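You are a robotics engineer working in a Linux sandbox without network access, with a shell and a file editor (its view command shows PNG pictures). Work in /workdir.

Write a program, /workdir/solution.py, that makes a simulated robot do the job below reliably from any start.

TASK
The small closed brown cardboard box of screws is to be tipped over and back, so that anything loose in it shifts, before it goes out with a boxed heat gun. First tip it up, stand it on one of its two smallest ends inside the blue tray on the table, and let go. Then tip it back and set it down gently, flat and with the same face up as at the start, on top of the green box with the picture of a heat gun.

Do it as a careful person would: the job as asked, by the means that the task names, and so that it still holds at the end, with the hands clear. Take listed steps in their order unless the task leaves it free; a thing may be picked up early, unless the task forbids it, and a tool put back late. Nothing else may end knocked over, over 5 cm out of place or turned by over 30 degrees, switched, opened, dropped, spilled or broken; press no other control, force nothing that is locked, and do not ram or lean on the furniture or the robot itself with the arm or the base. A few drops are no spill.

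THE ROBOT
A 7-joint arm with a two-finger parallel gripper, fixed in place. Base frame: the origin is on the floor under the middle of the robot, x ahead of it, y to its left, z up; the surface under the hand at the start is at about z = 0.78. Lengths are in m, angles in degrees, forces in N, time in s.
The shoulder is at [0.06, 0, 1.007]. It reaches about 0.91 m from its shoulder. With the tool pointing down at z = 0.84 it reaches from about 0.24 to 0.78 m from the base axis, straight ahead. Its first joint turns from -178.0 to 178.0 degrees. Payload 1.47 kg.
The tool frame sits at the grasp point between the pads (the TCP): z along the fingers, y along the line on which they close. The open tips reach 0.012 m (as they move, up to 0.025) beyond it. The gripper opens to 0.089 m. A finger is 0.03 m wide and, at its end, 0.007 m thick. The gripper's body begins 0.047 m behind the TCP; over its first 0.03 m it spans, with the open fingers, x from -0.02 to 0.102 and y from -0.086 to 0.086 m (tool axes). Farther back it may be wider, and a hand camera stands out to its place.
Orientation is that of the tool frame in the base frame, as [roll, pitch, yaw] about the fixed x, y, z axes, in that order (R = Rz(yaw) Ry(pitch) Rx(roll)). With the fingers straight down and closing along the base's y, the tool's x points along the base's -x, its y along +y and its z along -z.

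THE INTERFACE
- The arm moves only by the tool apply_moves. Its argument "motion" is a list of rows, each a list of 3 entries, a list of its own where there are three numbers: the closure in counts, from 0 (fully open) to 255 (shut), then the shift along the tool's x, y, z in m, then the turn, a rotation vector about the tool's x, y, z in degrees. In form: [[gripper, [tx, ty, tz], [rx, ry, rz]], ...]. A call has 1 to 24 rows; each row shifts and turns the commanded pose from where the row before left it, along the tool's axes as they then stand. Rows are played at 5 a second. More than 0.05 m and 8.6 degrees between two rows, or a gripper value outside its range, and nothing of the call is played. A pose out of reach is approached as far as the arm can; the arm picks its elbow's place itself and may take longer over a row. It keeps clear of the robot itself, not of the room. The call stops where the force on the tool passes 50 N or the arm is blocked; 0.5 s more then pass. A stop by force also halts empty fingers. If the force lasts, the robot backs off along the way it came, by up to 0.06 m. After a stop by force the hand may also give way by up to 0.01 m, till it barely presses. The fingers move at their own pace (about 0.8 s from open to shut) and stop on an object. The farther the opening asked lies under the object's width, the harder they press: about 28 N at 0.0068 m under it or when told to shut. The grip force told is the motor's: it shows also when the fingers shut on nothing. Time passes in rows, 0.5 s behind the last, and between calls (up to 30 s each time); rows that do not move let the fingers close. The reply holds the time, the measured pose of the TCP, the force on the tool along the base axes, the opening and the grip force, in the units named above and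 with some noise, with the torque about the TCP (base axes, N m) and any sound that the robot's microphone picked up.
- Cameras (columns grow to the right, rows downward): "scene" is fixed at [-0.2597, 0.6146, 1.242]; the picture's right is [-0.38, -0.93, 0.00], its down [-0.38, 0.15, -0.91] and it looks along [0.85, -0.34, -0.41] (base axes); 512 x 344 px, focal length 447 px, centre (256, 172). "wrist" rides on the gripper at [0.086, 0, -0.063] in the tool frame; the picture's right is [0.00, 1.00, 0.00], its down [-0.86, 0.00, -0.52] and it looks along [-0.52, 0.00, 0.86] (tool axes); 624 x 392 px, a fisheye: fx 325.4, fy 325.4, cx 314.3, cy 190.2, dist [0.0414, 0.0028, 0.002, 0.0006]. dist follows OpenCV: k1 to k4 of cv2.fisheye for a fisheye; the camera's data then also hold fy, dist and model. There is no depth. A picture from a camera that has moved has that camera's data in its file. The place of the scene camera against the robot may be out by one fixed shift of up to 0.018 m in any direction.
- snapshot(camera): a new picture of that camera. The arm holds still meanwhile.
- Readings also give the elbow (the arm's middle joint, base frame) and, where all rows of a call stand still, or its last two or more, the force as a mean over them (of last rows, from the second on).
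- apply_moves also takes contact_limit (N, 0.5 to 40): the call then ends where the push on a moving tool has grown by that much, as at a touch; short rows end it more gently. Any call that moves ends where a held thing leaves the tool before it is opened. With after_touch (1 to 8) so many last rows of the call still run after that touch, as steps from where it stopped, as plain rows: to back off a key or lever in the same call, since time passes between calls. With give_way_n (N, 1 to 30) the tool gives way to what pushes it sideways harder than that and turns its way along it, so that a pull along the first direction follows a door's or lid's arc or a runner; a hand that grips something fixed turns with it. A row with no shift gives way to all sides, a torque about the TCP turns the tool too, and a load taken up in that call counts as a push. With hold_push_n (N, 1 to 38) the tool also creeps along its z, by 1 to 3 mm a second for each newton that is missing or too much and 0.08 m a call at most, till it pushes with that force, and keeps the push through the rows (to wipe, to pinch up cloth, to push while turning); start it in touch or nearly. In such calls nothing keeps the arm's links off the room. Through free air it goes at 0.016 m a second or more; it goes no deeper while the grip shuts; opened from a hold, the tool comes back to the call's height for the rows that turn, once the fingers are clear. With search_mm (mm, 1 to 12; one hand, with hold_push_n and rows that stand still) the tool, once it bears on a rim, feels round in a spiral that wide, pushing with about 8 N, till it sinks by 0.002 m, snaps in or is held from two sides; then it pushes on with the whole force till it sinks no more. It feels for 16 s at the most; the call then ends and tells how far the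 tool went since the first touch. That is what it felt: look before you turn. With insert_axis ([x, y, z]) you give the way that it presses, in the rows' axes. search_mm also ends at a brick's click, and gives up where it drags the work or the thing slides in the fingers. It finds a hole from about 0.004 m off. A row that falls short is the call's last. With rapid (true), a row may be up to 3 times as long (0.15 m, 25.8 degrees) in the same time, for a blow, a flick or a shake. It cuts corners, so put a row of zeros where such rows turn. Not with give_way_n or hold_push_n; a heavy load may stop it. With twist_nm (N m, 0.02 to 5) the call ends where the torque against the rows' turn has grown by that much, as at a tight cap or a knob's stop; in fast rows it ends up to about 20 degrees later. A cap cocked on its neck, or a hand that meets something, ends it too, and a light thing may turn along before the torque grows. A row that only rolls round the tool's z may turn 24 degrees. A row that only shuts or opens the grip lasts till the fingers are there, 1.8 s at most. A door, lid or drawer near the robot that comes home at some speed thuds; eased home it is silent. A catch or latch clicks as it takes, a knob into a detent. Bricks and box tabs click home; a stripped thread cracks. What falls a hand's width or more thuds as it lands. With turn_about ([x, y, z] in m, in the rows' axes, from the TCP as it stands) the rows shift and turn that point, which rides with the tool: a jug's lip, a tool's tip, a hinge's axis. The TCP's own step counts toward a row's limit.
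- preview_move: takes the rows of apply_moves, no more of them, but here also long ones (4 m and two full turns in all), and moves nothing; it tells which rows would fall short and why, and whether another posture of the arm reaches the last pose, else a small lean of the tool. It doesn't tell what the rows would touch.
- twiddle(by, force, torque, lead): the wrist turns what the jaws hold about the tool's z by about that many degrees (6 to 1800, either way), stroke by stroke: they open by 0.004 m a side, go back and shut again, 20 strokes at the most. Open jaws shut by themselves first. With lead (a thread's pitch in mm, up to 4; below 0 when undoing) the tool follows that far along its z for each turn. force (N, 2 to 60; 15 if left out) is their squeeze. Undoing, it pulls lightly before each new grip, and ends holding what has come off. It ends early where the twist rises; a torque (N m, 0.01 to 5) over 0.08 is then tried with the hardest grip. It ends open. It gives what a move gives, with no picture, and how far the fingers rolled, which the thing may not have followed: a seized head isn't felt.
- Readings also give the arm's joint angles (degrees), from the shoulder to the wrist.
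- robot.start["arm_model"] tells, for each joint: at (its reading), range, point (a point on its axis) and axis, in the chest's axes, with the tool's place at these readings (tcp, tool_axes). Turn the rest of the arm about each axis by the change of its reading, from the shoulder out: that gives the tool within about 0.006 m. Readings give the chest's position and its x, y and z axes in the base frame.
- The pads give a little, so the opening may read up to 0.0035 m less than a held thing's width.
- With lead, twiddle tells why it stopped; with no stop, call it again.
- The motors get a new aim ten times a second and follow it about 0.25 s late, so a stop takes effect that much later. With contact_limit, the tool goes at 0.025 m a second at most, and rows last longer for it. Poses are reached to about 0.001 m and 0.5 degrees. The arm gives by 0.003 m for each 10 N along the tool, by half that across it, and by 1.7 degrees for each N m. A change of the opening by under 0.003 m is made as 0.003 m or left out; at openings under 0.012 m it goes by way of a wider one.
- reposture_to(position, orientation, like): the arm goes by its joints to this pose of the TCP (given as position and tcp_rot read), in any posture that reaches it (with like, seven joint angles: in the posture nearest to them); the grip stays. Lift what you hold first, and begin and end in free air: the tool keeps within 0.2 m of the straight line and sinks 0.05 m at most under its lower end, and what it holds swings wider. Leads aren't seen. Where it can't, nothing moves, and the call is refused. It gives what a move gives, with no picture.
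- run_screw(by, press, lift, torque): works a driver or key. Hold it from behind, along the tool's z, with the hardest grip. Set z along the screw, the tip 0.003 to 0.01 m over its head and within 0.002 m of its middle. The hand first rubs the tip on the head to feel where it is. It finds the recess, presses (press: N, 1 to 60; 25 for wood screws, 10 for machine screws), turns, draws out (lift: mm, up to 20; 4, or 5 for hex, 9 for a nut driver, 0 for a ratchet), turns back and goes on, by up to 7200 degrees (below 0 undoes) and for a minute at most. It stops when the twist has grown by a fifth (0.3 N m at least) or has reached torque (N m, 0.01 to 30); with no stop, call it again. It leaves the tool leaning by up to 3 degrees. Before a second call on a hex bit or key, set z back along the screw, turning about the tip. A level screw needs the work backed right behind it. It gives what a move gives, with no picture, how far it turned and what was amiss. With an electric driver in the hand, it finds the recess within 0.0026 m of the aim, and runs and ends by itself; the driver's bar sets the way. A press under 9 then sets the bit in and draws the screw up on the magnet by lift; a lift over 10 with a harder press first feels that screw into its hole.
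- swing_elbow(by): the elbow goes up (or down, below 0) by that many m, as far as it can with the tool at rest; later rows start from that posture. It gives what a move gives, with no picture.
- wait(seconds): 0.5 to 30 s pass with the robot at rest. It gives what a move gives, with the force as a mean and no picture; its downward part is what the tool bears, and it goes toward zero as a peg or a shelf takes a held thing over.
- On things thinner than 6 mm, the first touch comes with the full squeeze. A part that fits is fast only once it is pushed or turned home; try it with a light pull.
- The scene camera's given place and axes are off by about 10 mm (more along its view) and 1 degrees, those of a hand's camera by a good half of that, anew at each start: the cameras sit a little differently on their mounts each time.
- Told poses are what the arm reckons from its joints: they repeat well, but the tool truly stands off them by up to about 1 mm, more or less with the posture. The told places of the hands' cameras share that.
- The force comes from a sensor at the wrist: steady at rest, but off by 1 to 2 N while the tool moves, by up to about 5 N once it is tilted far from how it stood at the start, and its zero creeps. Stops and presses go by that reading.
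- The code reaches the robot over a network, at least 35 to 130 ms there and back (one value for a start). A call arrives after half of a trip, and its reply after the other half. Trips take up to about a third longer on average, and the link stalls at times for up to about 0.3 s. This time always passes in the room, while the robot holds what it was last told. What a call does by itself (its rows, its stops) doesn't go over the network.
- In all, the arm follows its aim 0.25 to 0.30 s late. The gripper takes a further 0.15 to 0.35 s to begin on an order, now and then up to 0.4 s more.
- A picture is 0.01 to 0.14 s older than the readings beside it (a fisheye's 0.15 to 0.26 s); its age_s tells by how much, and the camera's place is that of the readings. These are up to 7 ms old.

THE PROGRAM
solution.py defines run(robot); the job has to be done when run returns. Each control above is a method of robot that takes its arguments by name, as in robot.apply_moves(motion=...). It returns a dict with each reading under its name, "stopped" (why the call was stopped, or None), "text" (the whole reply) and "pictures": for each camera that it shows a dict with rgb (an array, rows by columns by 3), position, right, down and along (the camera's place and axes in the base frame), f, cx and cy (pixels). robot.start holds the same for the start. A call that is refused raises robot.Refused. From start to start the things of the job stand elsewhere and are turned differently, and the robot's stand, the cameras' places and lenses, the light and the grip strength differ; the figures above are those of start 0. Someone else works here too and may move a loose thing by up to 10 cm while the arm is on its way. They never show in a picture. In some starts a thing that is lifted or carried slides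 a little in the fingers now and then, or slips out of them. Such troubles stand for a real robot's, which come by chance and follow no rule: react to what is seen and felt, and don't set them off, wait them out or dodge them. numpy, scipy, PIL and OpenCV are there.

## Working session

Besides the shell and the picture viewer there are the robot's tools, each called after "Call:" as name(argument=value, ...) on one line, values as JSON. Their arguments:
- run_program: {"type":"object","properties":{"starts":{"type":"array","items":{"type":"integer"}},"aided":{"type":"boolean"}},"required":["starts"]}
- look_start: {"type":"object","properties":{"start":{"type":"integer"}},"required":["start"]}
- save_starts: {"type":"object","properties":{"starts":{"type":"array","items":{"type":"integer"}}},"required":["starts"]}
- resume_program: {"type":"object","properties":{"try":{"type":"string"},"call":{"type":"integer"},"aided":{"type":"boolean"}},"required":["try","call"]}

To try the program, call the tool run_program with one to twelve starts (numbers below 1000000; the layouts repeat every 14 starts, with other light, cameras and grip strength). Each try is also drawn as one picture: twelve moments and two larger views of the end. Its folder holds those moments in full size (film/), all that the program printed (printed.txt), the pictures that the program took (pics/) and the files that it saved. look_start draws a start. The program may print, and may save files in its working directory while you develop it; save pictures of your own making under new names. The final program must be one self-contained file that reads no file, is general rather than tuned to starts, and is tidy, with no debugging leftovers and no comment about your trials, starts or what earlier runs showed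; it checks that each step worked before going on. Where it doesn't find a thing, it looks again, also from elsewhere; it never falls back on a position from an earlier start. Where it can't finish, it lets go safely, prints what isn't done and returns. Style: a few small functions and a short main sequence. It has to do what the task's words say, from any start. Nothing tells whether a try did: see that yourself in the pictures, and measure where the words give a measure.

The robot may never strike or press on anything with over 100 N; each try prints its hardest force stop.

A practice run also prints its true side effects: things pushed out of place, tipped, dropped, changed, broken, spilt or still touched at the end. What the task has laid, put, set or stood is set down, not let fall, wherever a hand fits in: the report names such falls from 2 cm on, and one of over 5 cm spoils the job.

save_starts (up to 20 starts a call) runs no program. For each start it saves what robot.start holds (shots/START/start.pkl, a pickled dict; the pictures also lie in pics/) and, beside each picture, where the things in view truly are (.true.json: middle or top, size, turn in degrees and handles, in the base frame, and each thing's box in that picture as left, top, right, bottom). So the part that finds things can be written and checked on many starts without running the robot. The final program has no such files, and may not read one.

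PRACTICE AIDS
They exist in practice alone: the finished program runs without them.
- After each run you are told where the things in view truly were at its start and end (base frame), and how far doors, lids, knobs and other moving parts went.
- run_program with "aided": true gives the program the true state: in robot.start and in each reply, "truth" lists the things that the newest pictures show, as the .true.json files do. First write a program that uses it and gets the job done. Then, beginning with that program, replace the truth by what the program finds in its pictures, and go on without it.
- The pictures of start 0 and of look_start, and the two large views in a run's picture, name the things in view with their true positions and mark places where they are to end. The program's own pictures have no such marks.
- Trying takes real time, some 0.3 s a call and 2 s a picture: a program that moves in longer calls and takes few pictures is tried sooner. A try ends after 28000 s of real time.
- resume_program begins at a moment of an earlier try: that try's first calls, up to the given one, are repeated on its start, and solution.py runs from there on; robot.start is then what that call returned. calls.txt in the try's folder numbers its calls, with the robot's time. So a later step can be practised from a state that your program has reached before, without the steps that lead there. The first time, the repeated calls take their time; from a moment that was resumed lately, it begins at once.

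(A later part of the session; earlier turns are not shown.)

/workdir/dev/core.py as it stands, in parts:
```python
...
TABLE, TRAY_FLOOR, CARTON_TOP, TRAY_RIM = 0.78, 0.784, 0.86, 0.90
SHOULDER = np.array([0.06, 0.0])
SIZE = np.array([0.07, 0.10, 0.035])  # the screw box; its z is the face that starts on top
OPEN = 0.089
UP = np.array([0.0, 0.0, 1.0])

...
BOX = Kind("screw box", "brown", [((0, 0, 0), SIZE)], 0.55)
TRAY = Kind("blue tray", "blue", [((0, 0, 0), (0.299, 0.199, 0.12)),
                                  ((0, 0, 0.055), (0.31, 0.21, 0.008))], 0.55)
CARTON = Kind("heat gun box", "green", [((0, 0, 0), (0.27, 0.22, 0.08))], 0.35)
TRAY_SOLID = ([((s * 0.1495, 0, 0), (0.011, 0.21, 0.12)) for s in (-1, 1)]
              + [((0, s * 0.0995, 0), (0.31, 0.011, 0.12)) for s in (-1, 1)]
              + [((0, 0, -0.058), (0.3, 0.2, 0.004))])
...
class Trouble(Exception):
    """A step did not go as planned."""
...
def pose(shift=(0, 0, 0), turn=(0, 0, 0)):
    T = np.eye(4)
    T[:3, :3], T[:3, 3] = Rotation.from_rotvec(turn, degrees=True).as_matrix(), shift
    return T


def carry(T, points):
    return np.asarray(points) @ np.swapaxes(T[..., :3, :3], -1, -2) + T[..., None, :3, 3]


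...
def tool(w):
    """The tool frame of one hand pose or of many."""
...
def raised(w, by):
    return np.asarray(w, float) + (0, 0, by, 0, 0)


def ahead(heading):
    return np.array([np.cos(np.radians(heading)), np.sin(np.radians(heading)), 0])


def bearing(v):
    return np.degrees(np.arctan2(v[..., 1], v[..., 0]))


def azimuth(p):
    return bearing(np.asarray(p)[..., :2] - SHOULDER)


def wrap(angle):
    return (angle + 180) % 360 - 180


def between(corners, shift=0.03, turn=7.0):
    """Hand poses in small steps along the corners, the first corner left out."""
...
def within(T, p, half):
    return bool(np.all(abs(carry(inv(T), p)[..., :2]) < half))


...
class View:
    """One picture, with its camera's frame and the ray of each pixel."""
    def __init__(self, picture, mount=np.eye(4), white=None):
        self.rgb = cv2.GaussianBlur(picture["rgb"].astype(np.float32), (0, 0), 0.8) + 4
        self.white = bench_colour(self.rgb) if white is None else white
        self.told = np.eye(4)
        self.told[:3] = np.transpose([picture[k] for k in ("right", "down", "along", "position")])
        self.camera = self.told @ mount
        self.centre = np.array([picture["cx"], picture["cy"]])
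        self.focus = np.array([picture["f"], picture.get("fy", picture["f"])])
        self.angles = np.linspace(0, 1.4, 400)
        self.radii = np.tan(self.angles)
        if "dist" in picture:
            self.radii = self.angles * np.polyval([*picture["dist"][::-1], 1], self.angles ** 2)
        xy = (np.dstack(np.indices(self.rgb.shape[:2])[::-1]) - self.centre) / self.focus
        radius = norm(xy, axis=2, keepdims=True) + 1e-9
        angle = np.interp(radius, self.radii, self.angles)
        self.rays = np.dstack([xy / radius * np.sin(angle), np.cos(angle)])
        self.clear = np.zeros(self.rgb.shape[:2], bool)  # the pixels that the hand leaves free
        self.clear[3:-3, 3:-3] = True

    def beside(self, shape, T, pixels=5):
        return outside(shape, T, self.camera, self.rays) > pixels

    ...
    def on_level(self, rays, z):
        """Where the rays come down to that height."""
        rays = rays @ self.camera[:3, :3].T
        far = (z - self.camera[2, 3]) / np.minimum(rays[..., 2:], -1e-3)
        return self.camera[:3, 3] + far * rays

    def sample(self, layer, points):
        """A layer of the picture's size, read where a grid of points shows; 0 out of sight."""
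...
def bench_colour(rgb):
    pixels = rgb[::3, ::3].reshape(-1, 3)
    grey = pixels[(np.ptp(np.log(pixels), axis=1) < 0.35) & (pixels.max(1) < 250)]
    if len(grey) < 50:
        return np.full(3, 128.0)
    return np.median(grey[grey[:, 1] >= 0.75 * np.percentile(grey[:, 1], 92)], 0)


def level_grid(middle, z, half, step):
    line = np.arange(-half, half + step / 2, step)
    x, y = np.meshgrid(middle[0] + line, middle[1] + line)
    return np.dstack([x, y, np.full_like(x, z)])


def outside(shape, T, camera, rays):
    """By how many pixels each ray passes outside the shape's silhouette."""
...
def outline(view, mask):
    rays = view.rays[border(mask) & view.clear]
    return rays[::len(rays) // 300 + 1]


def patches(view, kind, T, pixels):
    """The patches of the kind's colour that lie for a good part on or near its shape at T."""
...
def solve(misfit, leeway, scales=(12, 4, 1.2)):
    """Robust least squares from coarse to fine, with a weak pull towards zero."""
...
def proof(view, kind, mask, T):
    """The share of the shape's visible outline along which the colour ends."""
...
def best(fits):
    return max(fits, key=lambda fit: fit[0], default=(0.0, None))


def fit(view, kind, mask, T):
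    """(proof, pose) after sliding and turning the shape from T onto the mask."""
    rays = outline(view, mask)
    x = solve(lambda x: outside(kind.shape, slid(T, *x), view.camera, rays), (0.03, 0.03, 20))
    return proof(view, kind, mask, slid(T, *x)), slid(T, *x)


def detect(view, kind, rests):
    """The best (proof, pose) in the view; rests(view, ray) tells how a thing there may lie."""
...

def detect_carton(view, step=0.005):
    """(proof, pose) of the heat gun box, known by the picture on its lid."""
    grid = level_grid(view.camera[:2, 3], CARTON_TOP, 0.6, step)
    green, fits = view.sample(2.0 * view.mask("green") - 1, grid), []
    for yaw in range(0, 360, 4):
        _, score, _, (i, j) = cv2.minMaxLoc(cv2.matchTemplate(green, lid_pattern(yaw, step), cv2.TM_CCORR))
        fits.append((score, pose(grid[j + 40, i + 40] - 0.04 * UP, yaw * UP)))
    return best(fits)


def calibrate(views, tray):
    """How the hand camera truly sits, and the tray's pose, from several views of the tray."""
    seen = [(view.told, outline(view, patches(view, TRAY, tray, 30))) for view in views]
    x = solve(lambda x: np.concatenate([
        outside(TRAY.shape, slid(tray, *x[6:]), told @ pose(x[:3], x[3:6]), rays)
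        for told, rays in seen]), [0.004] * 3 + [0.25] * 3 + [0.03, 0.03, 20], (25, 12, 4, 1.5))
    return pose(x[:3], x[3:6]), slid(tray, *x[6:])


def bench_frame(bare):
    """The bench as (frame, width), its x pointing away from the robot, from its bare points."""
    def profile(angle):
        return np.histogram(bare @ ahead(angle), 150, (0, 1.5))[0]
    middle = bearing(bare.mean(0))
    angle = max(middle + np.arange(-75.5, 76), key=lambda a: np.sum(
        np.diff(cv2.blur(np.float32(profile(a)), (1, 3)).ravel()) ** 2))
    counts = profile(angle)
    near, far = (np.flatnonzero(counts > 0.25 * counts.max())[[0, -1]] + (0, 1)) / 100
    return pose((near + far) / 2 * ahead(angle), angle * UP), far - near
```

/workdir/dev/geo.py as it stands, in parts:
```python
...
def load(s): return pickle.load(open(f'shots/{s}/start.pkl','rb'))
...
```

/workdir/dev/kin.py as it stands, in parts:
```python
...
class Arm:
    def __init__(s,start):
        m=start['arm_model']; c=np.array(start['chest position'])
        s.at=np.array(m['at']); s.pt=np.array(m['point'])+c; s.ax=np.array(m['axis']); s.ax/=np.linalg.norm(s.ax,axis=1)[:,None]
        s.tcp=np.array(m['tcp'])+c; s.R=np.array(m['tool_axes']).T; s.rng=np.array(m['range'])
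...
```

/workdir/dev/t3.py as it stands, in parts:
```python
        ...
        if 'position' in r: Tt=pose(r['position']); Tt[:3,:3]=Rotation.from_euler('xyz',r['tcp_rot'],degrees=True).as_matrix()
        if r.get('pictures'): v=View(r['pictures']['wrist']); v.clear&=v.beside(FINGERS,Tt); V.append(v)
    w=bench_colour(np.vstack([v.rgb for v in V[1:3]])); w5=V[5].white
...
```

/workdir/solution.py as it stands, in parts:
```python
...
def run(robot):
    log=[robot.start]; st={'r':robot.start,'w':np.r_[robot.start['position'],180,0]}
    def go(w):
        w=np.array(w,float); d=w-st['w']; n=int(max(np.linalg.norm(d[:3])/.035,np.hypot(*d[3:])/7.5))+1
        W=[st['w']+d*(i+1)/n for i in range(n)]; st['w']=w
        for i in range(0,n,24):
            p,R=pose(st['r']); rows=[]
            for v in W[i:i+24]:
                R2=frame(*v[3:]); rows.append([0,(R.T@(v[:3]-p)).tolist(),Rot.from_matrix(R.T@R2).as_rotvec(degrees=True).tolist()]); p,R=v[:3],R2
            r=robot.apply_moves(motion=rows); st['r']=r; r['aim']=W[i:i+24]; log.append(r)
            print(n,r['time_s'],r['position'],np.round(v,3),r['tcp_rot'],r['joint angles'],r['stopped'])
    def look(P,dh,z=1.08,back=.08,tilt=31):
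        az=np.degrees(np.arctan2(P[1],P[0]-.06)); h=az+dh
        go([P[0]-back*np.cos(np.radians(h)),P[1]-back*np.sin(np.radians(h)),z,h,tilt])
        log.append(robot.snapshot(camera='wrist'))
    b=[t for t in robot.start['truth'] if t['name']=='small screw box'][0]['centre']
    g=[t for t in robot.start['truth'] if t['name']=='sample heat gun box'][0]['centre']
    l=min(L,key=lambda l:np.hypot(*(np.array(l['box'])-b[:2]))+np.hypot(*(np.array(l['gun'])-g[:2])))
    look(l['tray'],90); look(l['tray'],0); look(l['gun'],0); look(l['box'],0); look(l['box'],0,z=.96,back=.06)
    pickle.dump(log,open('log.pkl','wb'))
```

```bash
cd /workdir; cat > dev/c_move.py <<'E'
# ---------------------------------------------------------------- moving

class Arm:
    """The robot's readings, its motions, and a model of its joints."""

    def __init__(self, robot):
        self.robot = robot
        self.model = {key: np.array(value) for key, value in robot.start["arm_model"].items()}
        self.chest = np.array(robot.start["chest position"])
        self.w, self.closure = np.zeros(5), 0
        self.read(robot.start)

    def read(self, reply):
        _, pitch, yaw = reply["tcp_rot"]
        self.w = np.r_[reply["position"], self.w[3] + wrap(yaw - self.w[3]), -pitch]
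        self.T = pose(reply["position"])
        self.T[:3, :3] = Rotation.from_euler("xyz", reply["tcp_rot"], degrees=True).as_matrix()
        self.q, self.gap = np.array(reply["joint angles"]), reply["finger_gap"]
        return reply["stopped"]

    def follow(self, steps, **limits):
        """Go through the hand poses; tells whether the last was reached without a stop."""
        steps = [*steps, steps[-1], steps[-1]]
        for part in np.array_split(steps, -(-len(steps) // 24)):
            frames = [self.T, *tool(part)]
            rows = [[self.closure, d[:3, 3].tolist(),
                     Rotation.from_matrix(d[:3, :3]).as_rotvec(degrees=True).tolist()]
                    for d in inv(frames[:-1]) @ frames[1:]]
            stopped = self.read(self.robot.apply_moves(motion=rows, **limits))
            miss = self.w - part[-1]
            if stopped or norm(miss[:3]) > 0.008 or norm(miss[3:]) > 1.5:
                return False
        return True

    def line(self, goal, shift=0.03, **limits):
        return self.follow(between([self.w, goal], shift), **limits)

    def grip(self, width):
        self.closure = int(round(255 * (1 - width / OPEN)))
        self.read(self.robot.apply_moves(motion=[[self.closure, [0, 0, 0], [0, 0, 0]]] * 6))

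    def reposture(self, w):
        """Go to w by the joints, ending with the elbow up and the wrist untwisted."""
        plain = np.array([azimuth(w), 0, 0, 110, 0, 70 - w[4], azimuth(w) - w[3]])
        like = self.joints(plain, [w] * 8)[0][-1]
        reply = self.robot.reposture_to(position=w[:3].tolist(), like=like.tolist(),
                                        orientation=[180.0, -w[4], wrap(w[3])])
        self.w = w
        self.read(reply)

    def forward(self, q):
        """The tool's place and axes, and a point and the axis of each joint."""
        m = self.model
        turns = Rotation.from_rotvec(m["axis"] * (q - m["at"])[:, None], degrees=True).as_matrix()
        R, shift, points, axes = np.eye(3), self.chest, [], []
        for point, axis, turn in zip(m["point"], m["axis"], turns):
            points.append(R @ point + shift)
            axes.append(R @ axis)
            R = R @ turn
            shift = points[-1] - R @ point
        return R @ m["tcp"] + shift, R @ m["tool_axes"].T, np.array(points), np.array(axes)

    def joints(self, q, steps):
        """The joint angles and joint places along the steps, and whether all are easy to reach."""
        angles, places, easy = [], [], True
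        for T in tool(steps):
            for _ in range(3):
                p, R, points, axes = self.forward(q)
                miss = np.r_[T[:3, 3] - p, 0.3 * Rotation.from_matrix(T[:3, :3] @ R.T).as_rotvec()]
                J = np.hstack([np.cross(axes, p - points), 0.3 * axes])
                q = q + np.degrees(J @ np.linalg.solve(J.T @ J + 1e-4 * np.eye(6), miss))
            low, high = self.model["range"].T
            easy &= norm(miss) < 0.002 and q[3] > 38 and np.all((q > low + 8) & (q < high - 8))
            angles.append(q)
            places.append(points)
        return angles, np.array(places), easy


# ---------------------------------------------------------------- planning

def hand_balls(gap):
    """The fingers, and the rest of the hand with its camera, as balls (x, y, z, radius)."""
    y = gap / 2
    fingers = [(x, s * (y + 0.004), z, 0.005)
               for s, x, z in product((-1, 1), (-0.011, 0.011), (0.012, -0.004, -0.02))]
    rest = [(x, s * side, z, r) for s in (-1, 1) for x, side, z, r in (
        (0, y + 0.008, -0.032, 0.014), (0, y + 0.022, -0.048, 0.011), (0, y + 0.031, -0.064, 0.011),
        (0, 0.062, -0.08, 0.012), (0, 0.028, -0.073, 0.028), (0, 0.018, -0.105, 0.038))]
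    rest += [(0, 0, -0.072, 0.027), (0.088, 0, -0.068, 0.021), (0.06, 0, -0.095, 0.012),
             (-0.042, 0, -0.105, 0.028), (0, 0, -0.14, 0.045), (0, 0, -0.18, 0.045),
             (0, 0, -0.22, 0.05), (0, 0, -0.26, 0.05)]
    return np.array(fingers), np.array(rest)


def clearance(cell, poses, hold=None, resting=False, gap=OPEN):
    """The free space round the hand and its load at each pose.

    With `resting`, fingers and load are meant to be close to the ground, and only what
    stands beside them counts."""
    low, rest = hand_balls(gap)
    if hold is not None:
        skin = carry(hold, np.array(list(product((-0.5, 0, 0.5), repeat=3))) * SIZE)
        low = np.vstack([low, np.c_[skin, np.zeros(len(skin))]])
    balls = np.vstack([low, rest])
    points = carry(tool(poses), balls[:, :3])
    points[:, :len(low), 2] += 0.03 * resting
    return (cell.distance(points) - balls[:, 3]).min(1)


def awkwardness(poses):
    """A cost, in metres of clearance, for a twisted, stretched or cramped arm."""
    wrist = poses[:, :3] - 0.247 * tool(poses)[:, :3, 2]
    reach = norm(wrist - (*SHOULDER, 1.007), axis=1)
    return (3e-5 * abs(poses[:, 3] - azimuth(poses))
            + 0.1 * np.maximum(0, np.maximum(reach - 0.58, 0.33 - reach)))


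def route(cell, start, q, goal, hold=None, lowest=0.0):
    """(steps, joints at the end) of a free way between two hand poses, or None."""
    def over(w, z):
        return raised(w, max(0, z - w[2]))

    need = min(0.015, clearance(cell, np.array([start, goal]), hold).min() - 0.003)
    for z, (first, last) in product(sorted({max(z, lowest) for z in (0, 0.92, 0.97, 1.02, 1.07)}),
                                    ((1, 1), (1, 0), (0, 1))):
        steps = between([start, over(start, z * first), over(goal, z * last), goal])
        if clearance(cell, between([start, *steps], 0.012, 4), hold).min() < need:
            continue
        angles, places, easy = cell.arm.joints(q, steps)
        forearm = np.linspace(places[:, 3], places[:, 5], 6)
        if easy and cell.distance(forearm).min() > 0.07:
            return steps, angles[-1]
    return None


def reach(cell, start, q, target, rise, hold=None, lowest=0.0):
    """(steps to `rise` over the target, joints on the target), if both can be reached."""
    way = route(cell, start, q, raised(target, rise), hold, lowest)
    if way:
        angles, places, easy = cell.arm.joints(way[1], between([way[0][-1], target]))
        if easy and cell.distance(places[:, 5]).min() > 0.065:
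            return way[0], angles[-1]
    return None


def upward(T):
    """The box's own axis that points up."""
    axis = np.argmax(abs(T[2, :3]))
    return np.eye(3)[axis] * np.sign(T[2, axis])


def grasp_pose(box, grasp):
    """The hand pose for a grasp of the box where it now lies."""
    heading = bearing(box[:3, :3] @ grasp.front)
    p = carry(box, grasp.spot)[0]
    return np.r_[p, azimuth(p) + wrap(heading - azimuth(p)), grasp.tilt]


def grasps(cell, box, ups, least):
    """(score, grasp) for the ways to take the box that can bring one of `ups` up, best first."""
    up, found = upward(box), []
    for front in np.vstack([np.eye(3), -np.eye(3)]):
        jaws = np.cross(front, up)
        if not 0 < abs(jaws) @ SIZE < OPEN:
            continue
        for (tip, new_up), tilt in product(((0, up), (-90, -front), (90, front)), np.arange(-60, 61, 7.5)):
            if abs(tilt + tip) > 60 or not any(new_up @ u > 0.5 for u in ups):
                continue
            spot = np.zeros(3)
            for axis, lean in {tuple(up): tilt, tuple(new_up): tilt + tip}.items():
                half, lean = np.abs(axis) @ SIZE / 2, np.radians(lean)
                fingertips = 0.018 * np.cos(lean) + 0.015 * abs(np.sin(lean)) + 0.005
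                spot += np.array(axis) * max(half - 0.022, fingertips - half)
            found.append((Grasp(front, spot, tilt, abs(jaws) @ SIZE, new_up),
                          2e-4 * abs(tilt + tip / 2 - 7.5)))
    if not found:
        return []
    poses = np.array([grasp_pose(box, grasp) for grasp, _ in found])
    free = clearance(cell, poses, resting=True)
    scores = np.minimum(free, 0.025) - awkwardness(poses) - [cost for _, cost in found]
    return [(scores[i], found[i][0]) for i in np.argsort(-scores) if free[i] >= least]


def set_down_poses(hold, up, spots, headings):
    """The hand poses that rest the held box with `up` upwards on each spot."""
    x, _, z = hold[:3, :3] @ up
    poses = np.zeros((len(spots), 5))
    poses[:, 3], poses[:, 4] = headings, np.degrees(np.arctan2(x, -z))
    poses[:, :3] = spots + abs(up) @ SIZE / 2 * UP - (tool(poses) @ hold)[:, :3, 3]
    return poses


def placings(cell, goal, hold, up, then=None):
    """Hand poses that set the box down at the goal, one for each heading, best first.

    With `then`, it also counts how well the box can be taken again for that goal."""
    spots, costs = goal.spots(cell)
    found = []
    for twist in np.arange(-165, 166, 15) if len(spots) else []:
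        poses = set_down_poses(hold, up, spots, azimuth(spots.mean(0)) + twist)
        free = np.minimum(clearance(cell, poses, hold, resting=True),
                          clearance(cell, raised(poses, goal.rise), hold, resting=True))
        scores = np.minimum(free, 0.025) - awkwardness(poses) - costs
        for i in [i for i in np.argsort(-scores)[:12 if then else 1] if free[i] > 0.004]:
            later = grasps(cell, tool(poses[i]) @ hold, then.ups, 0.012) if then else [(0, None)]
            found += [(scores[i] + score, twist, poses[i]) for score, _ in later[:1]]
    found.sort(key=lambda f: -f[0])
    twists = [twist for _, twist, _ in found]
    return [w for i, (_, twist, w) in enumerate(found) if twists.index(twist) == i]


def plan_set_down(cell, start, q, goal, hold, up, then=None):
    """(steps to above the set-down pose, that pose), or None."""
    for w in placings(cell, goal, hold, up, then)[:10]:
        lowest = CARRY_HEIGHT if norm(w[:2] - start[:2]) > 0.15 else 0.0
        way = reach(cell, start, q, w, goal.rise, hold, lowest)
        if way:
            return way[0], w
    return None


def plan_transfer(cell, goal):
    """(grasp, where to, what for): straight to the goal, or first to a handier spot on the bench."""
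    for least, direct in product((0.012, 0.002), (True, False)):
        target, then = (goal, None) if direct else (ON_BENCH, goal)
        ups = goal.ups if direct else [upward(cell.box)]
        for _, grasp in grasps(cell, cell.box, ups, least)[:5]:
            w = grasp_pose(cell.box, grasp)
            way = reach(cell, cell.arm.w, cell.arm.q, w, hover(cell, w))
            if way and plan_set_down(cell, raised(w, LIFT), way[1], target,
                                     inv(tool(w)) @ cell.box, grasp.up, then):
                return grasp, target, then
    raise Trouble("there is no free way to take the screw box")


def hover(cell, w):
    """How far over a grasp pose the open fingers are clear of the box and of the tray's rim."""
    return max(0.07, TRAY_RIM + 0.04 - w[2]) if in_tray(cell, w[:3]) else 0.07


def in_tray(cell, p):
    return within(cell.tray, p, (0.15, 0.1))


def on_carton(cell, p, margin=0.0):
    return within(cell.carton, p, np.subtract((0.135, 0.11), margin))


def tray_spots(cell):
    local = np.array(list(product(np.arange(-0.09, 0.091, 0.01), np.arange(-0.06, 0.061, 0.005),
                                  [TRAY_FLOOR - cell.tray[2, 3]])))
    return carry(cell.tray, local), 0.03 * norm(local[:, :2], axis=1)


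def carton_spots(cell):
    local = np.array(list(product((-0.02, 0, 0.02), (-0.015, 0, 0.015), [0.04])))
    return carry(cell.carton, local), 0.1 * norm(local[:, :2], axis=1)


def bench_spots(cell):
    room = cv2.distanceTransform(np.uint8(cell.bare), cv2.DIST_L2, 5)[::2, ::2] * 0.01
    grid = cell.grid[::2, ::2]
    far = norm(grid[..., :2] - cell.home[:2], axis=2)
    good = (room > 0.07) & (far < 0.22)
    return grid[good], 0.04 * far[good] + 0.1 * np.maximum(0, 0.12 - room[good])


Grasp = namedtuple("Grasp", "front spot tilt width up")  # in the box's frame; `up` when set down
Goal = namedtuple("Goal", "ups spots rise")
IN_TRAY = Goal([(0, 1, 0), (0, -1, 0)], tray_spots, 0.14)
ON_CARTON = Goal([(0, 0, 1)], carton_spots, 0.08)
ON_BENCH = Goal([], bench_spots, LIFT)


E
cat > dev/d_job.py <<'E'
# ---------------------------------------------------------------- the workplace

class Cell:
    """The arm, its hand camera, and what is known of the things round it."""

    def __init__(self, robot):
        self.robot, self.arm = robot, Arm(robot)
        self.mount, self.white, self.views = np.eye(4), None, []
        self.tray = self.carton = self.box = self.bench = self.clutter = None
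        self.hold = None  # the box in the tool's frame, while it is held
        self.home = None  # where the box was first found
        self.grid = level_grid(SHOULDER, TABLE, 1.0, 0.01)
        self.bare = np.zeros(self.grid.shape[:2], bool)

    def distance(self, points):
        """From each point to the nearest thing that the arm must keep off."""
        solids = [(TRAY_SOLID, self.tray), (CARTON.shape, self.carton)]
        if self.bench:  # shelves and posts rise beyond the bench's far edge
            frame, width = self.bench
            solids.append(([((width / 2 + 1, 0, 2), (2, 6, 2))], frame))
        nearest = points[..., 2] - TABLE
        for shape, T in solids:
            for middle, size in shape if T is not None else []:
                over = abs(carry(inv(T), points) - middle) - np.array(size) / 2
                far = norm(np.maximum(over, 0), axis=-1) + np.minimum(over.max(-1), 0)
                nearest = np.minimum(nearest, far)
        if self.clutter is not None:
            nearest = np.minimum(nearest, self.clutter.query(points, distance_upper_bound=0.09)[0])
        return nearest

    def view(self):
        view = View(self.robot.snapshot(camera="wrist")["pictures"]["wrist"], self.mount, self.white)
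        fingers = [((0, s * (self.arm.gap / 2 + 0.032), -0.02), (0.036, 0.07, 0.075)) for s in (-1, 1)]
        view.clear &= view.beside(fingers, self.arm.T)
        return view

    def go(self, steps):
        if not self.arm.follow(steps):
            raise Trouble("the arm was stopped on its way")

    def look_down(self, p, twist=0.0):
        """A view from high over p, or None if the hand cannot get there."""
        way = route(self, self.arm.w, self.arm.q, look_pose(p, twist), self.hold, CARRY_HEIGHT)
        if not way:
            return None
        self.go(way[0])
        view = self.view()
        if self.hold is not None:
            view.clear &= view.beside(BOX.shape, self.arm.T @ self.hold)
        return view

    def map_bench(self, view):
        """Add the bare bench that the view shows, and find the bench's edges anew."""
        grey = view.mask("grey")
        if self.carton is not None:
            grey *= view.beside(CARTON.shape, self.carton, 0)
        self.bare |= ((view.sample(grey, self.grid) > 0.9)
                      & (norm(self.grid[..., :2] - view.camera[:2, 3], axis=2) < 0.5)
                      & (norm(self.grid[..., :2] - SHOULDER, axis=2) > 0.3))
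        self.bench = bench_frame(self.grid[self.bare])
        self.views.append(view)

    def map_clutter(self, view):
        """Note the dark tools that lie on the bench, and that it is bare under the box."""
        dark = view.mask("black") & view.clear
        for kind, T in ((TRAY, self.tray), (CARTON, self.carton), (BOX, self.box)):
            dark &= view.beside(kind.shape, T, 10)
        rays = view.rays[::3, ::3][dark[::3, ::3] > 0]
        frame, width = self.bench
        rays = rays[abs(carry(inv(frame), view.on_level(rays, TABLE))[:, 0]) < width / 2 - 0.03]
        self.clutter = cKDTree(np.vstack([view.on_level(rays, TABLE + h) for h in (0.02, 0.05, 0.07)]))
        self.bare |= view.sample(~view.beside(BOX.shape, self.box, 12), self.grid) > 0.5

    def on_bench(self, T):
        frame, width = self.bench
        return within(frame, T[:3, 3], (width / 2 + 0.06, 2)) and norm(T[:2, 3] - SHOULDER) < 0.9

    def box_rests(self, view, ray):
        """The ways in which the box may rest where that ray meets it."""
        rests = []
        for turn, height in zip(((0, 90, 0), (90, 0, 0), (0, 0, 0)), SIZE):
            high, low = (view.on_level(ray, z + height / 2) for z in (CARTON_TOP, TABLE))
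            if in_tray(self, low):
                low = view.on_level(ray, TRAY_FLOOR + height / 2)
            rests.append(pose(high if on_carton(self, high) else low, turn))
        return [T for T in rests[2 if self.home is None else 0:] if self.on_bench(T)]


def look_pose(p, twist=0.0):
    heading = azimuth(p) + twist
    return np.r_[(p[:2] - 0.08 * ahead(heading)[:2]), 1.08, heading, 31]


def tray_rests(view, ray):
    p = view.on_level(ray, TABLE + 0.06)
    return [pose(p)] if 0.25 < norm(p[:2] - SHOULDER) < 0.85 else []


def search(cell, kind, detector, hints):
    """(pose, view) of a thing seen from right above; looks at the hints, then along the bench."""
    frame, _ = cell.bench
    middle = carry(inv(frame), cell.tray[:3, 3])[0, 1]
    along = carry(frame, [(0, middle + t, TABLE) for t in (0.3, -0.3, 0, 0.55, -0.55)])
    for p in [*hints, *along]:
        for _ in range(3):
            view = cell.look_down(p)
            score, T = detector(view) if view else (0, None)
            if score < 0.36 or not cell.on_bench(T):
                break
            off, p = norm(T[:2, 3] - p[:2]), T[:3, 3]
            if score > kind.proof and off < 0.07:
                return T, view
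            if off < 0.02:
                break
    raise Trouble(f"the {kind.name} was not found")


def hints_from(cell, detector):
    """Where the views taken so far best show the thing."""
    score, T = best(f for f in map(detector, cell.views) if f[0] > 0.36 and cell.on_bench(f[1]))
    return [T[:3, 3]] if score else []


def survey_tray(cell):
    """Find the tray, and on it how the hand camera sits."""
    arm, scene = cell.arm, View(cell.robot.start["pictures"]["scene"])
    _, seen = detect(scene, TRAY, tray_rests)
    first = azimuth(arm.w if seen is None else seen[:3, 3])
    hints = [(*SHOULDER, TABLE) + 0.5 * ahead(first + a) for a in (0, 30, -30)]
    if seen is not None:
        hints.insert(0, seen[:3, 3])
    arm.line(np.r_[SHOULDER + 0.38 * ahead(azimuth(arm.w))[:2], 1.12, arm.w[3:]])
    arm.reposture(np.r_[SHOULDER + 0.38 * ahead(first)[:2], 1.12, first + 55, 10])
    for p in hints:
        for _ in range(3):
            views = [cell.look_down(p, 55)]
            _, tray = detect(views[0], TRAY, tray_rests) if views[0] else (0, None)
            if tray is None:
                break
            p = tray[:3, 3]
            views += filter(None, [cell.look_down(p, -55) or cell.look_down(p)])
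            cell.white = bench_colour(np.vstack([view.rgb for view in views]))
            for view in views:
                view.white = cell.white
            mount, tray = calibrate(views, tray)
            for view in views:
                view.camera = view.told @ mount
            if min(proof(view, TRAY, view.mask("blue"), tray) for view in views) > 0.75:
                cell.mount, cell.tray = mount, tray
                for view in views:
                    cell.map_bench(view)
                return
    raise Trouble("the blue tray was not found")


def find_tray(cell):
    cell.tray, _ = search(cell, TRAY, lambda view: detect(view, TRAY, tray_rests), [cell.tray[:3, 3]])


def find_carton(cell):
    hints = hints_from(cell, detect_carton) if cell.carton is None else [cell.carton[:3, 3]]
    cell.carton, view = search(cell, CARTON, detect_carton, hints)
    cell.map_bench(view)


def find_box(cell):
    """Look for the box from above; its faces keep the names nearest to their last known ways."""
    def detector(view):
        return detect(view, BOX, cell.box_rests)

    last = cell.box
    box, view = search(cell, BOX, detector, hints_from(cell, detector) if last is None else [last[:3, 3]])
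    if last is None:
        cell.home = box[:3, 3]
    else:
        box = max((box @ pose(turn=turn) for turn in ((0, 0, 0), *(180 * np.eye(3)))),
                  key=lambda T: np.sum(T[:3, :3] * last[:3, :3]) + 2 * T[2, :3] @ last[2, :3])
    cell.box = box
    if not track(cell, view, TRAY, "tray", strict=False):
        find_tray(cell)
    cell.map_bench(view)
    cell.map_clutter(view)


def track(cell, view, kind, name, strict=True):
    """Refine a thing's pose from the view; tells whether it is still where it was."""
    old = getattr(cell, name)
    mask = patches(view, kind, old, 10)
    if mask.sum() < 1500 and not strict:
        return True
    score, new = fit(view, kind, mask, old)
    if score > kind.proof and (strict or proof(view, kind, mask, old) < kind.proof):
        setattr(cell, name, new)
    return score > kind.proof


# ---------------------------------------------------------------- handling

def pick(cell, grasp):
    """Take the box and lift it a little."""
    arm = cell.arm
    w = grasp_pose(cell.box, grasp)
    way = reach(cell, arm.w, arm.q, w, hover(cell, w))
    if not way:
        raise Trouble("the screw box is out of reach")
    cell.go(way[0])
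    for rise in (hover(cell, w), 0.0):
        w = aim(cell, grasp, w)
        if norm(w[:2] - arm.w[:2]) > 0.002 or abs(w[3] - arm.w[3]) > 1:
            arm.line(raised(w, rise), **({} if rise else {"contact_limit": 6}))
        if rise and not arm.line(w, contact_limit=6):
            raise Trouble("the fingers met something on the way down")
    arm.grip(grasp.width - SQUEEZE)
    if abs(arm.gap - grasp.width) > 0.005:
        raise Trouble("the fingers did not close on the screw box")
    cell.hold = inv(arm.T) @ cell.box
    check_hold(cell, cell.view())
    cell.go(between([arm.w, raised(arm.w, LIFT)], 0.01))


def aim(cell, grasp, w):
    """The grasp pose after a fresh look at the box."""
    if not track(cell, cell.view(), BOX, "box"):
        raise Trouble("the screw box is not where it was")
    new = grasp_pose(cell.box, grasp)
    new[3] = w[3] + wrap(new[3] - w[3])
    if norm(new[:2] - w[:2]) > 0.012 or abs(new[3] - w[3]) > 8:
        raise Trouble("the screw box has been moved")
    return new


def check_hold(cell, view):
    """Measure how the box sits in the fingers, and take it out of the view's free pixels."""
    def shifted(x):
        return pose(x[:3], x[3:]) @ cell.hold

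    mask = patches(view, BOX, cell.arm.T @ cell.hold, 30)
    rays = outline(view, mask)
    x = solve(lambda x: outside(BOX.shape, cell.arm.T @ shifted(x), view.camera, rays),
              (0.005, 0.002, 0.005, 0.5, 6, 0.5), (25, 8, 2))
    if proof(view, BOX, mask, cell.arm.T @ shifted(x)) > 0.4:
        cell.hold = shifted(x)
    view.clear &= view.beside(BOX.shape, cell.arm.T @ cell.hold)


def goal_stays(cell, goal, view):
    """Whether the view shows the tray or the heat gun box still in its place; else finds it again."""
    if goal is IN_TRAY:
        old = cell.tray
        if track(cell, view, TRAY, "tray") and norm(old[:2, 3] - cell.tray[:2, 3]) < 0.01:
            return True
        find_tray(cell)
    elif goal is ON_CARTON:
        score, seen = detect_carton(view)
        if score > 0.4 and norm(seen[:2, 3] - cell.carton[:2, 3]) < 0.02:
            return True
        find_carton(cell)
    return goal is ON_BENCH


def set_down(cell, goal, up, then=None):
    """Carry the box to the goal, lower it till it rests, let go and draw back."""
    arm = cell.arm
    for _ in range(4):
        plan = plan_set_down(cell, arm.w, arm.q, goal, cell.hold, up, then)
        if not plan:
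            raise Trouble("there is no free way to set the screw box down")
        steps, w = plan
        planned = tool(w) @ cell.hold
        cell.go(steps)
        view = cell.view()
        check_hold(cell, view)
        if not goal_stays(cell, goal, view):
            continue
        w = set_down_poses(cell.hold, up, [planned[:3, 3] - abs(up) @ SIZE / 2 * UP], w[3])[0]
        cell.go(between([arm.w, raised(w, goal.rise)]))
        if lower(cell, w):
            return release(cell)
        cell.go(between([arm.w, raised(arm.w, w[2] + goal.rise - arm.w[2])]))
    raise Trouble("the screw box could not be set down")


def lower(cell, w):
    """Feel down to w; tells whether the box came to rest at about that height."""
    arm = cell.arm
    if arm.line(raised(w, 0.012), 0.01, contact_limit=5):
        arm.line(raised(w, -0.011), 0.0011, contact_limit=2.5)
    if arm.gap < cell.width - 0.008:
        raise Trouble("the screw box slipped out of the fingers")
    return -0.009 < arm.w[2] - w[2] < 0.01


def release(cell):
    """Open the fingers and raise them clear of the box."""
    arm = cell.arm
    if cell.hold is not None:
        cell.box, cell.hold = arm.T @ cell.hold, None
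    arm.grip(OPEN)
    if arm.w[2] < CARRY_HEIGHT - 0.04:
        arm.line(raised(arm.w, hover(cell, arm.w)), 0.015)


def level(cell):
    """Put the box's estimate flat on the face that it rests on."""
    up = upward(cell.box)
    turn = Rotation.align_vectors([UP], [cell.box[:3, :3] @ up])[0].as_matrix()
    p = cell.box[:3, 3]
    ground = CARTON_TOP if on_carton(cell, p) else TRAY_FLOOR if in_tray(cell, p) else TABLE
    cell.box[:3, :3], cell.box[2, 3] = turn @ cell.box[:3, :3], ground + abs(up) @ SIZE / 2


def transfer(cell, goal):
    """One pick and set-down towards the goal; ends with the box seen and the hand clear."""
    try:
        grasp, target, then = plan_transfer(cell, goal)
        cell.width = grasp.width
        pick(cell, grasp)
        set_down(cell, target, grasp.up, then)
        level(cell)
        cell.arm.read(cell.robot.wait(seconds=1.5))
        if not track(cell, cell.view(), BOX, "box"):
            raise Trouble("the screw box did not stay as it was set down")
    except Trouble as trouble:
        print(f"Looking again: {trouble}.")
        let_go(cell)
        find_box(cell)


def let_go(cell):
    """Free the hand; a box that is still held is first brought down on to something."""
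    arm = cell.arm
    if cell.hold is not None and arm.gap > cell.width - 0.008:
        up = upward(arm.T @ cell.hold)
        plan = plan_set_down(cell, arm.w, arm.q, ON_BENCH, cell.hold, up)
        if plan:
            arm.follow(plan[0])
        arm.line(raised(arm.w, TABLE - arm.w[2]), 0.003, contact_limit=3)
    release(cell)


def stands_in_tray(cell):
    return upward(cell.box)[1] != 0 and in_tray(cell, cell.box[:3, 3])


def lies_on_carton(cell):
    return upward(cell.box)[2] > 0 and on_carton(cell, cell.box[:3, 3], 0.055)


def next_goal(cell):
    """Only from an end or from its first bottom can the box go straight to the heat gun box."""
    return ON_CARTON if upward(cell.box) @ (0, 1, 0) or upward(cell.box)[2] > 0 else IN_TRAY


def work(cell, done, goal):
    for _ in range(9):
        if done(cell):
            return
        transfer(cell, goal(cell))
    if not done(cell):
        raise Trouble("too many tries went wrong")


def run(robot):
    cell = Cell(robot)
    left = ["standing the screw box in the tray", "laying it on the heat gun box"]
    try:
        survey_tray(cell)
        find_carton(cell)
        find_box(cell)
        work(cell, stands_in_tray, lambda cell: IN_TRAY)
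        left.pop(0)
        work(cell, lies_on_carton, next_goal)
        print("Done: the screw box stood on end in the tray and now lies on the heat gun box.")
    except (Trouble, robot.Refused) as trouble:
        let_go(cell)
        print(f"Not done: {' and '.join(left)}; {trouble}.")
E
python3 - <<'E'
s=open('/workdir/dev/a_head.py').read()
s=s.replace('OPEN = 0.089\n','OPEN, SQUEEZE = 0.089, 0.008\nLIFT, CARRY_HEIGHT = 0.03, 1.02\n').replace('(0.27, 0.22, 0.08))], 0.35)','(0.27, 0.22, 0.08))], 0.55)')
open('/workdir/dev/a_head.py','w').write(s)
E
cat > dev/debug.py <<'E'


# ======== development logging only
import pickle as _pickle, time as _time, traceback as _tb
_LOG, _OUT = [], []
def _say(*a):
    _OUT.append(' '.join(str(x) for x in a))
np.set_printoptions(suppress=True, precision=4, linewidth=200)
class _Spy:
    def __init__(s, r): s.r = r; s.start = r.start; s.Refused = r.Refused; _LOG.append(('start', {}, r.start)); s.truth = None
    def __getattr__(s, n):
        def call(**k):
            try: r = getattr(s.r, n)(**k)
            except s.Refused as e: _say('   REFUSED', n, e); raise
            _LOG.append((n, k, r))
            if 'position' in r:
                extra = [l for l in r['text'].split('\n') if l.split(':')[0] not in ('time_s','position','tcp_rot','contact_force','ft_torque','finger_gap','finger_force','joint angles','elbow','chest position','chest axes','mean force',"joints allow a turn about the tool's z of")]
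                _say(f'   #{len(_LOG)-1}', n[:5], len(k.get('motion', [])), k.get('contact_limit', ''), r['time_s'], r['position'], r['tcp_rot'], np.round(r['joint angles']).astype(int).tolist(), 'F', r['contact_force'], r['finger_gap'], r['finger_force'], r['stopped'] or '', extra or '')
            else: _say(f'   #{len(_LOG)-1}', n)
            for t in r.get('truth', []):
                if n == 'snapshot' and t['name'] == 'small screw box': _say('      truth', t['centre'], t.get('yaw'), t.get('tilt'), t.get('size'))
            return r
        return call
def _brief(x):
    if isinstance(x, np.ndarray) and x.shape == (4, 4): return f'T({x[:3,3]} rv{Rotation.from_matrix(x[:3,:3]).as_euler("xyz",degrees=True).round(1)})'
    if isinstance(x, Goal): return x.spots.__name__
    if isinstance(x, Kind): return x.name
    if isinstance(x, np.ndarray) and x.size > 16: return f'arr{x.shape}'
    if isinstance(x, (View, Cell)) or callable(x): return '.'
    if type(x) in (tuple, list): return '(' + ', '.join(_brief(y) for y in x) + ')'
    if isinstance(x, float): return '%.3f' % x
    return str(x)
def _wrap(name, after=None):
    f = globals()[name]
    def g(*a, **k):
        t = _time.process_time()
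        try: r = f(*a, **k)
        except Trouble as e: _say(name, 'TROUBLE', e); raise
        _say(name, _brief(a), '->', _brief(r), after(*a) if after else '', '%.1fs' % (_time.process_time() - t)); return r
    globals()[name] = g
for _n in ('search', 'calibrate', 'plan_transfer', 'detect_carton', 'goal_stays', 'lower', 'aim', 'bench_frame'): _wrap(_n)
_wrap('plan_set_down', lambda c, *a: '')
_wrap('check_hold', lambda c, v: _brief(c.hold))
_wrap('track', lambda c, v, k, n, *a: _brief(getattr(c, n)) + ' proof %.2f' % proof(v, k, patches(v, k, getattr(c, n), 10), getattr(c, n)))
_wrap('find_box', lambda c: _brief(c.box))
_run = run
def run(robot):
    try: _run(_Spy(robot))
    finally:
        open('trace.txt', 'w').write('\n'.join(_OUT) + '\n'); _pickle.dump(_LOG, open('log.pkl', 'wb'))
E
cat > dev/build.sh <<'E'
cd /workdir; cat dev/a_head.py dev/b_see.py dev/c_move.py dev/d_job.py > dev/core.py
if [ "$1" = final ]; then cp dev/core.py solution.py; else cat dev/core.py dev/debug.py > solution.py; fi
python3 -c "import solution" && wc -l dev/core.py; rm -rf __pycache__
E
sh dev/build.sh
cat > dev/ov.py <<'E'
import sys; sys.path.insert(0,'/workdir/dev')
from core import *
import pickle
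log=pickle.load(open('runs/003_start5/log.pkl','rb')); ims=[]
items=[]
for r in log:
    if 'position' in r: last=r
    if 'scene' in r.get('pictures',{}): items.append((last,r['pictures']['scene']))
items=[(items[3],130,0),(items[4],130,60)]
for s in (12,): d=pickle.load(open(f'shots/40/start.pkl','rb')); items.append(((d,d['pictures']['scene']),130,0))
for (r,p),x0,y0 in items:
    T=pose(r['position']); T[:3,:3]=Rotation.from_euler('xyz',r['tcp_rot'],degrees=True).as_matrix()
    v=View(p); B=np.vstack(hand_balls(r['finger_gap'])); c=carry(inv(v.camera)@T,B[:,:3]); k=3
    im=cv2.resize(p['rgb'][:,:,::-1],None,fx=k,fy=k,interpolation=cv2.INTER_CUBIC)
    for q,b in zip(c,B): cv2.circle(im,tuple(int(k*z) for z in (v.centre+p['f']*q[:2]/q[2])),int(k*p['f']*b[3]/q[2]),(0,255,255),1)
    ims.append(im[y0*k:(y0+220)*k,x0*k:(x0+200)*k])
cv2.imwrite('dev/v.png',np.hstack(ims))
E
python3 dev/ov.py
```

```text
942 dev/core.py
```

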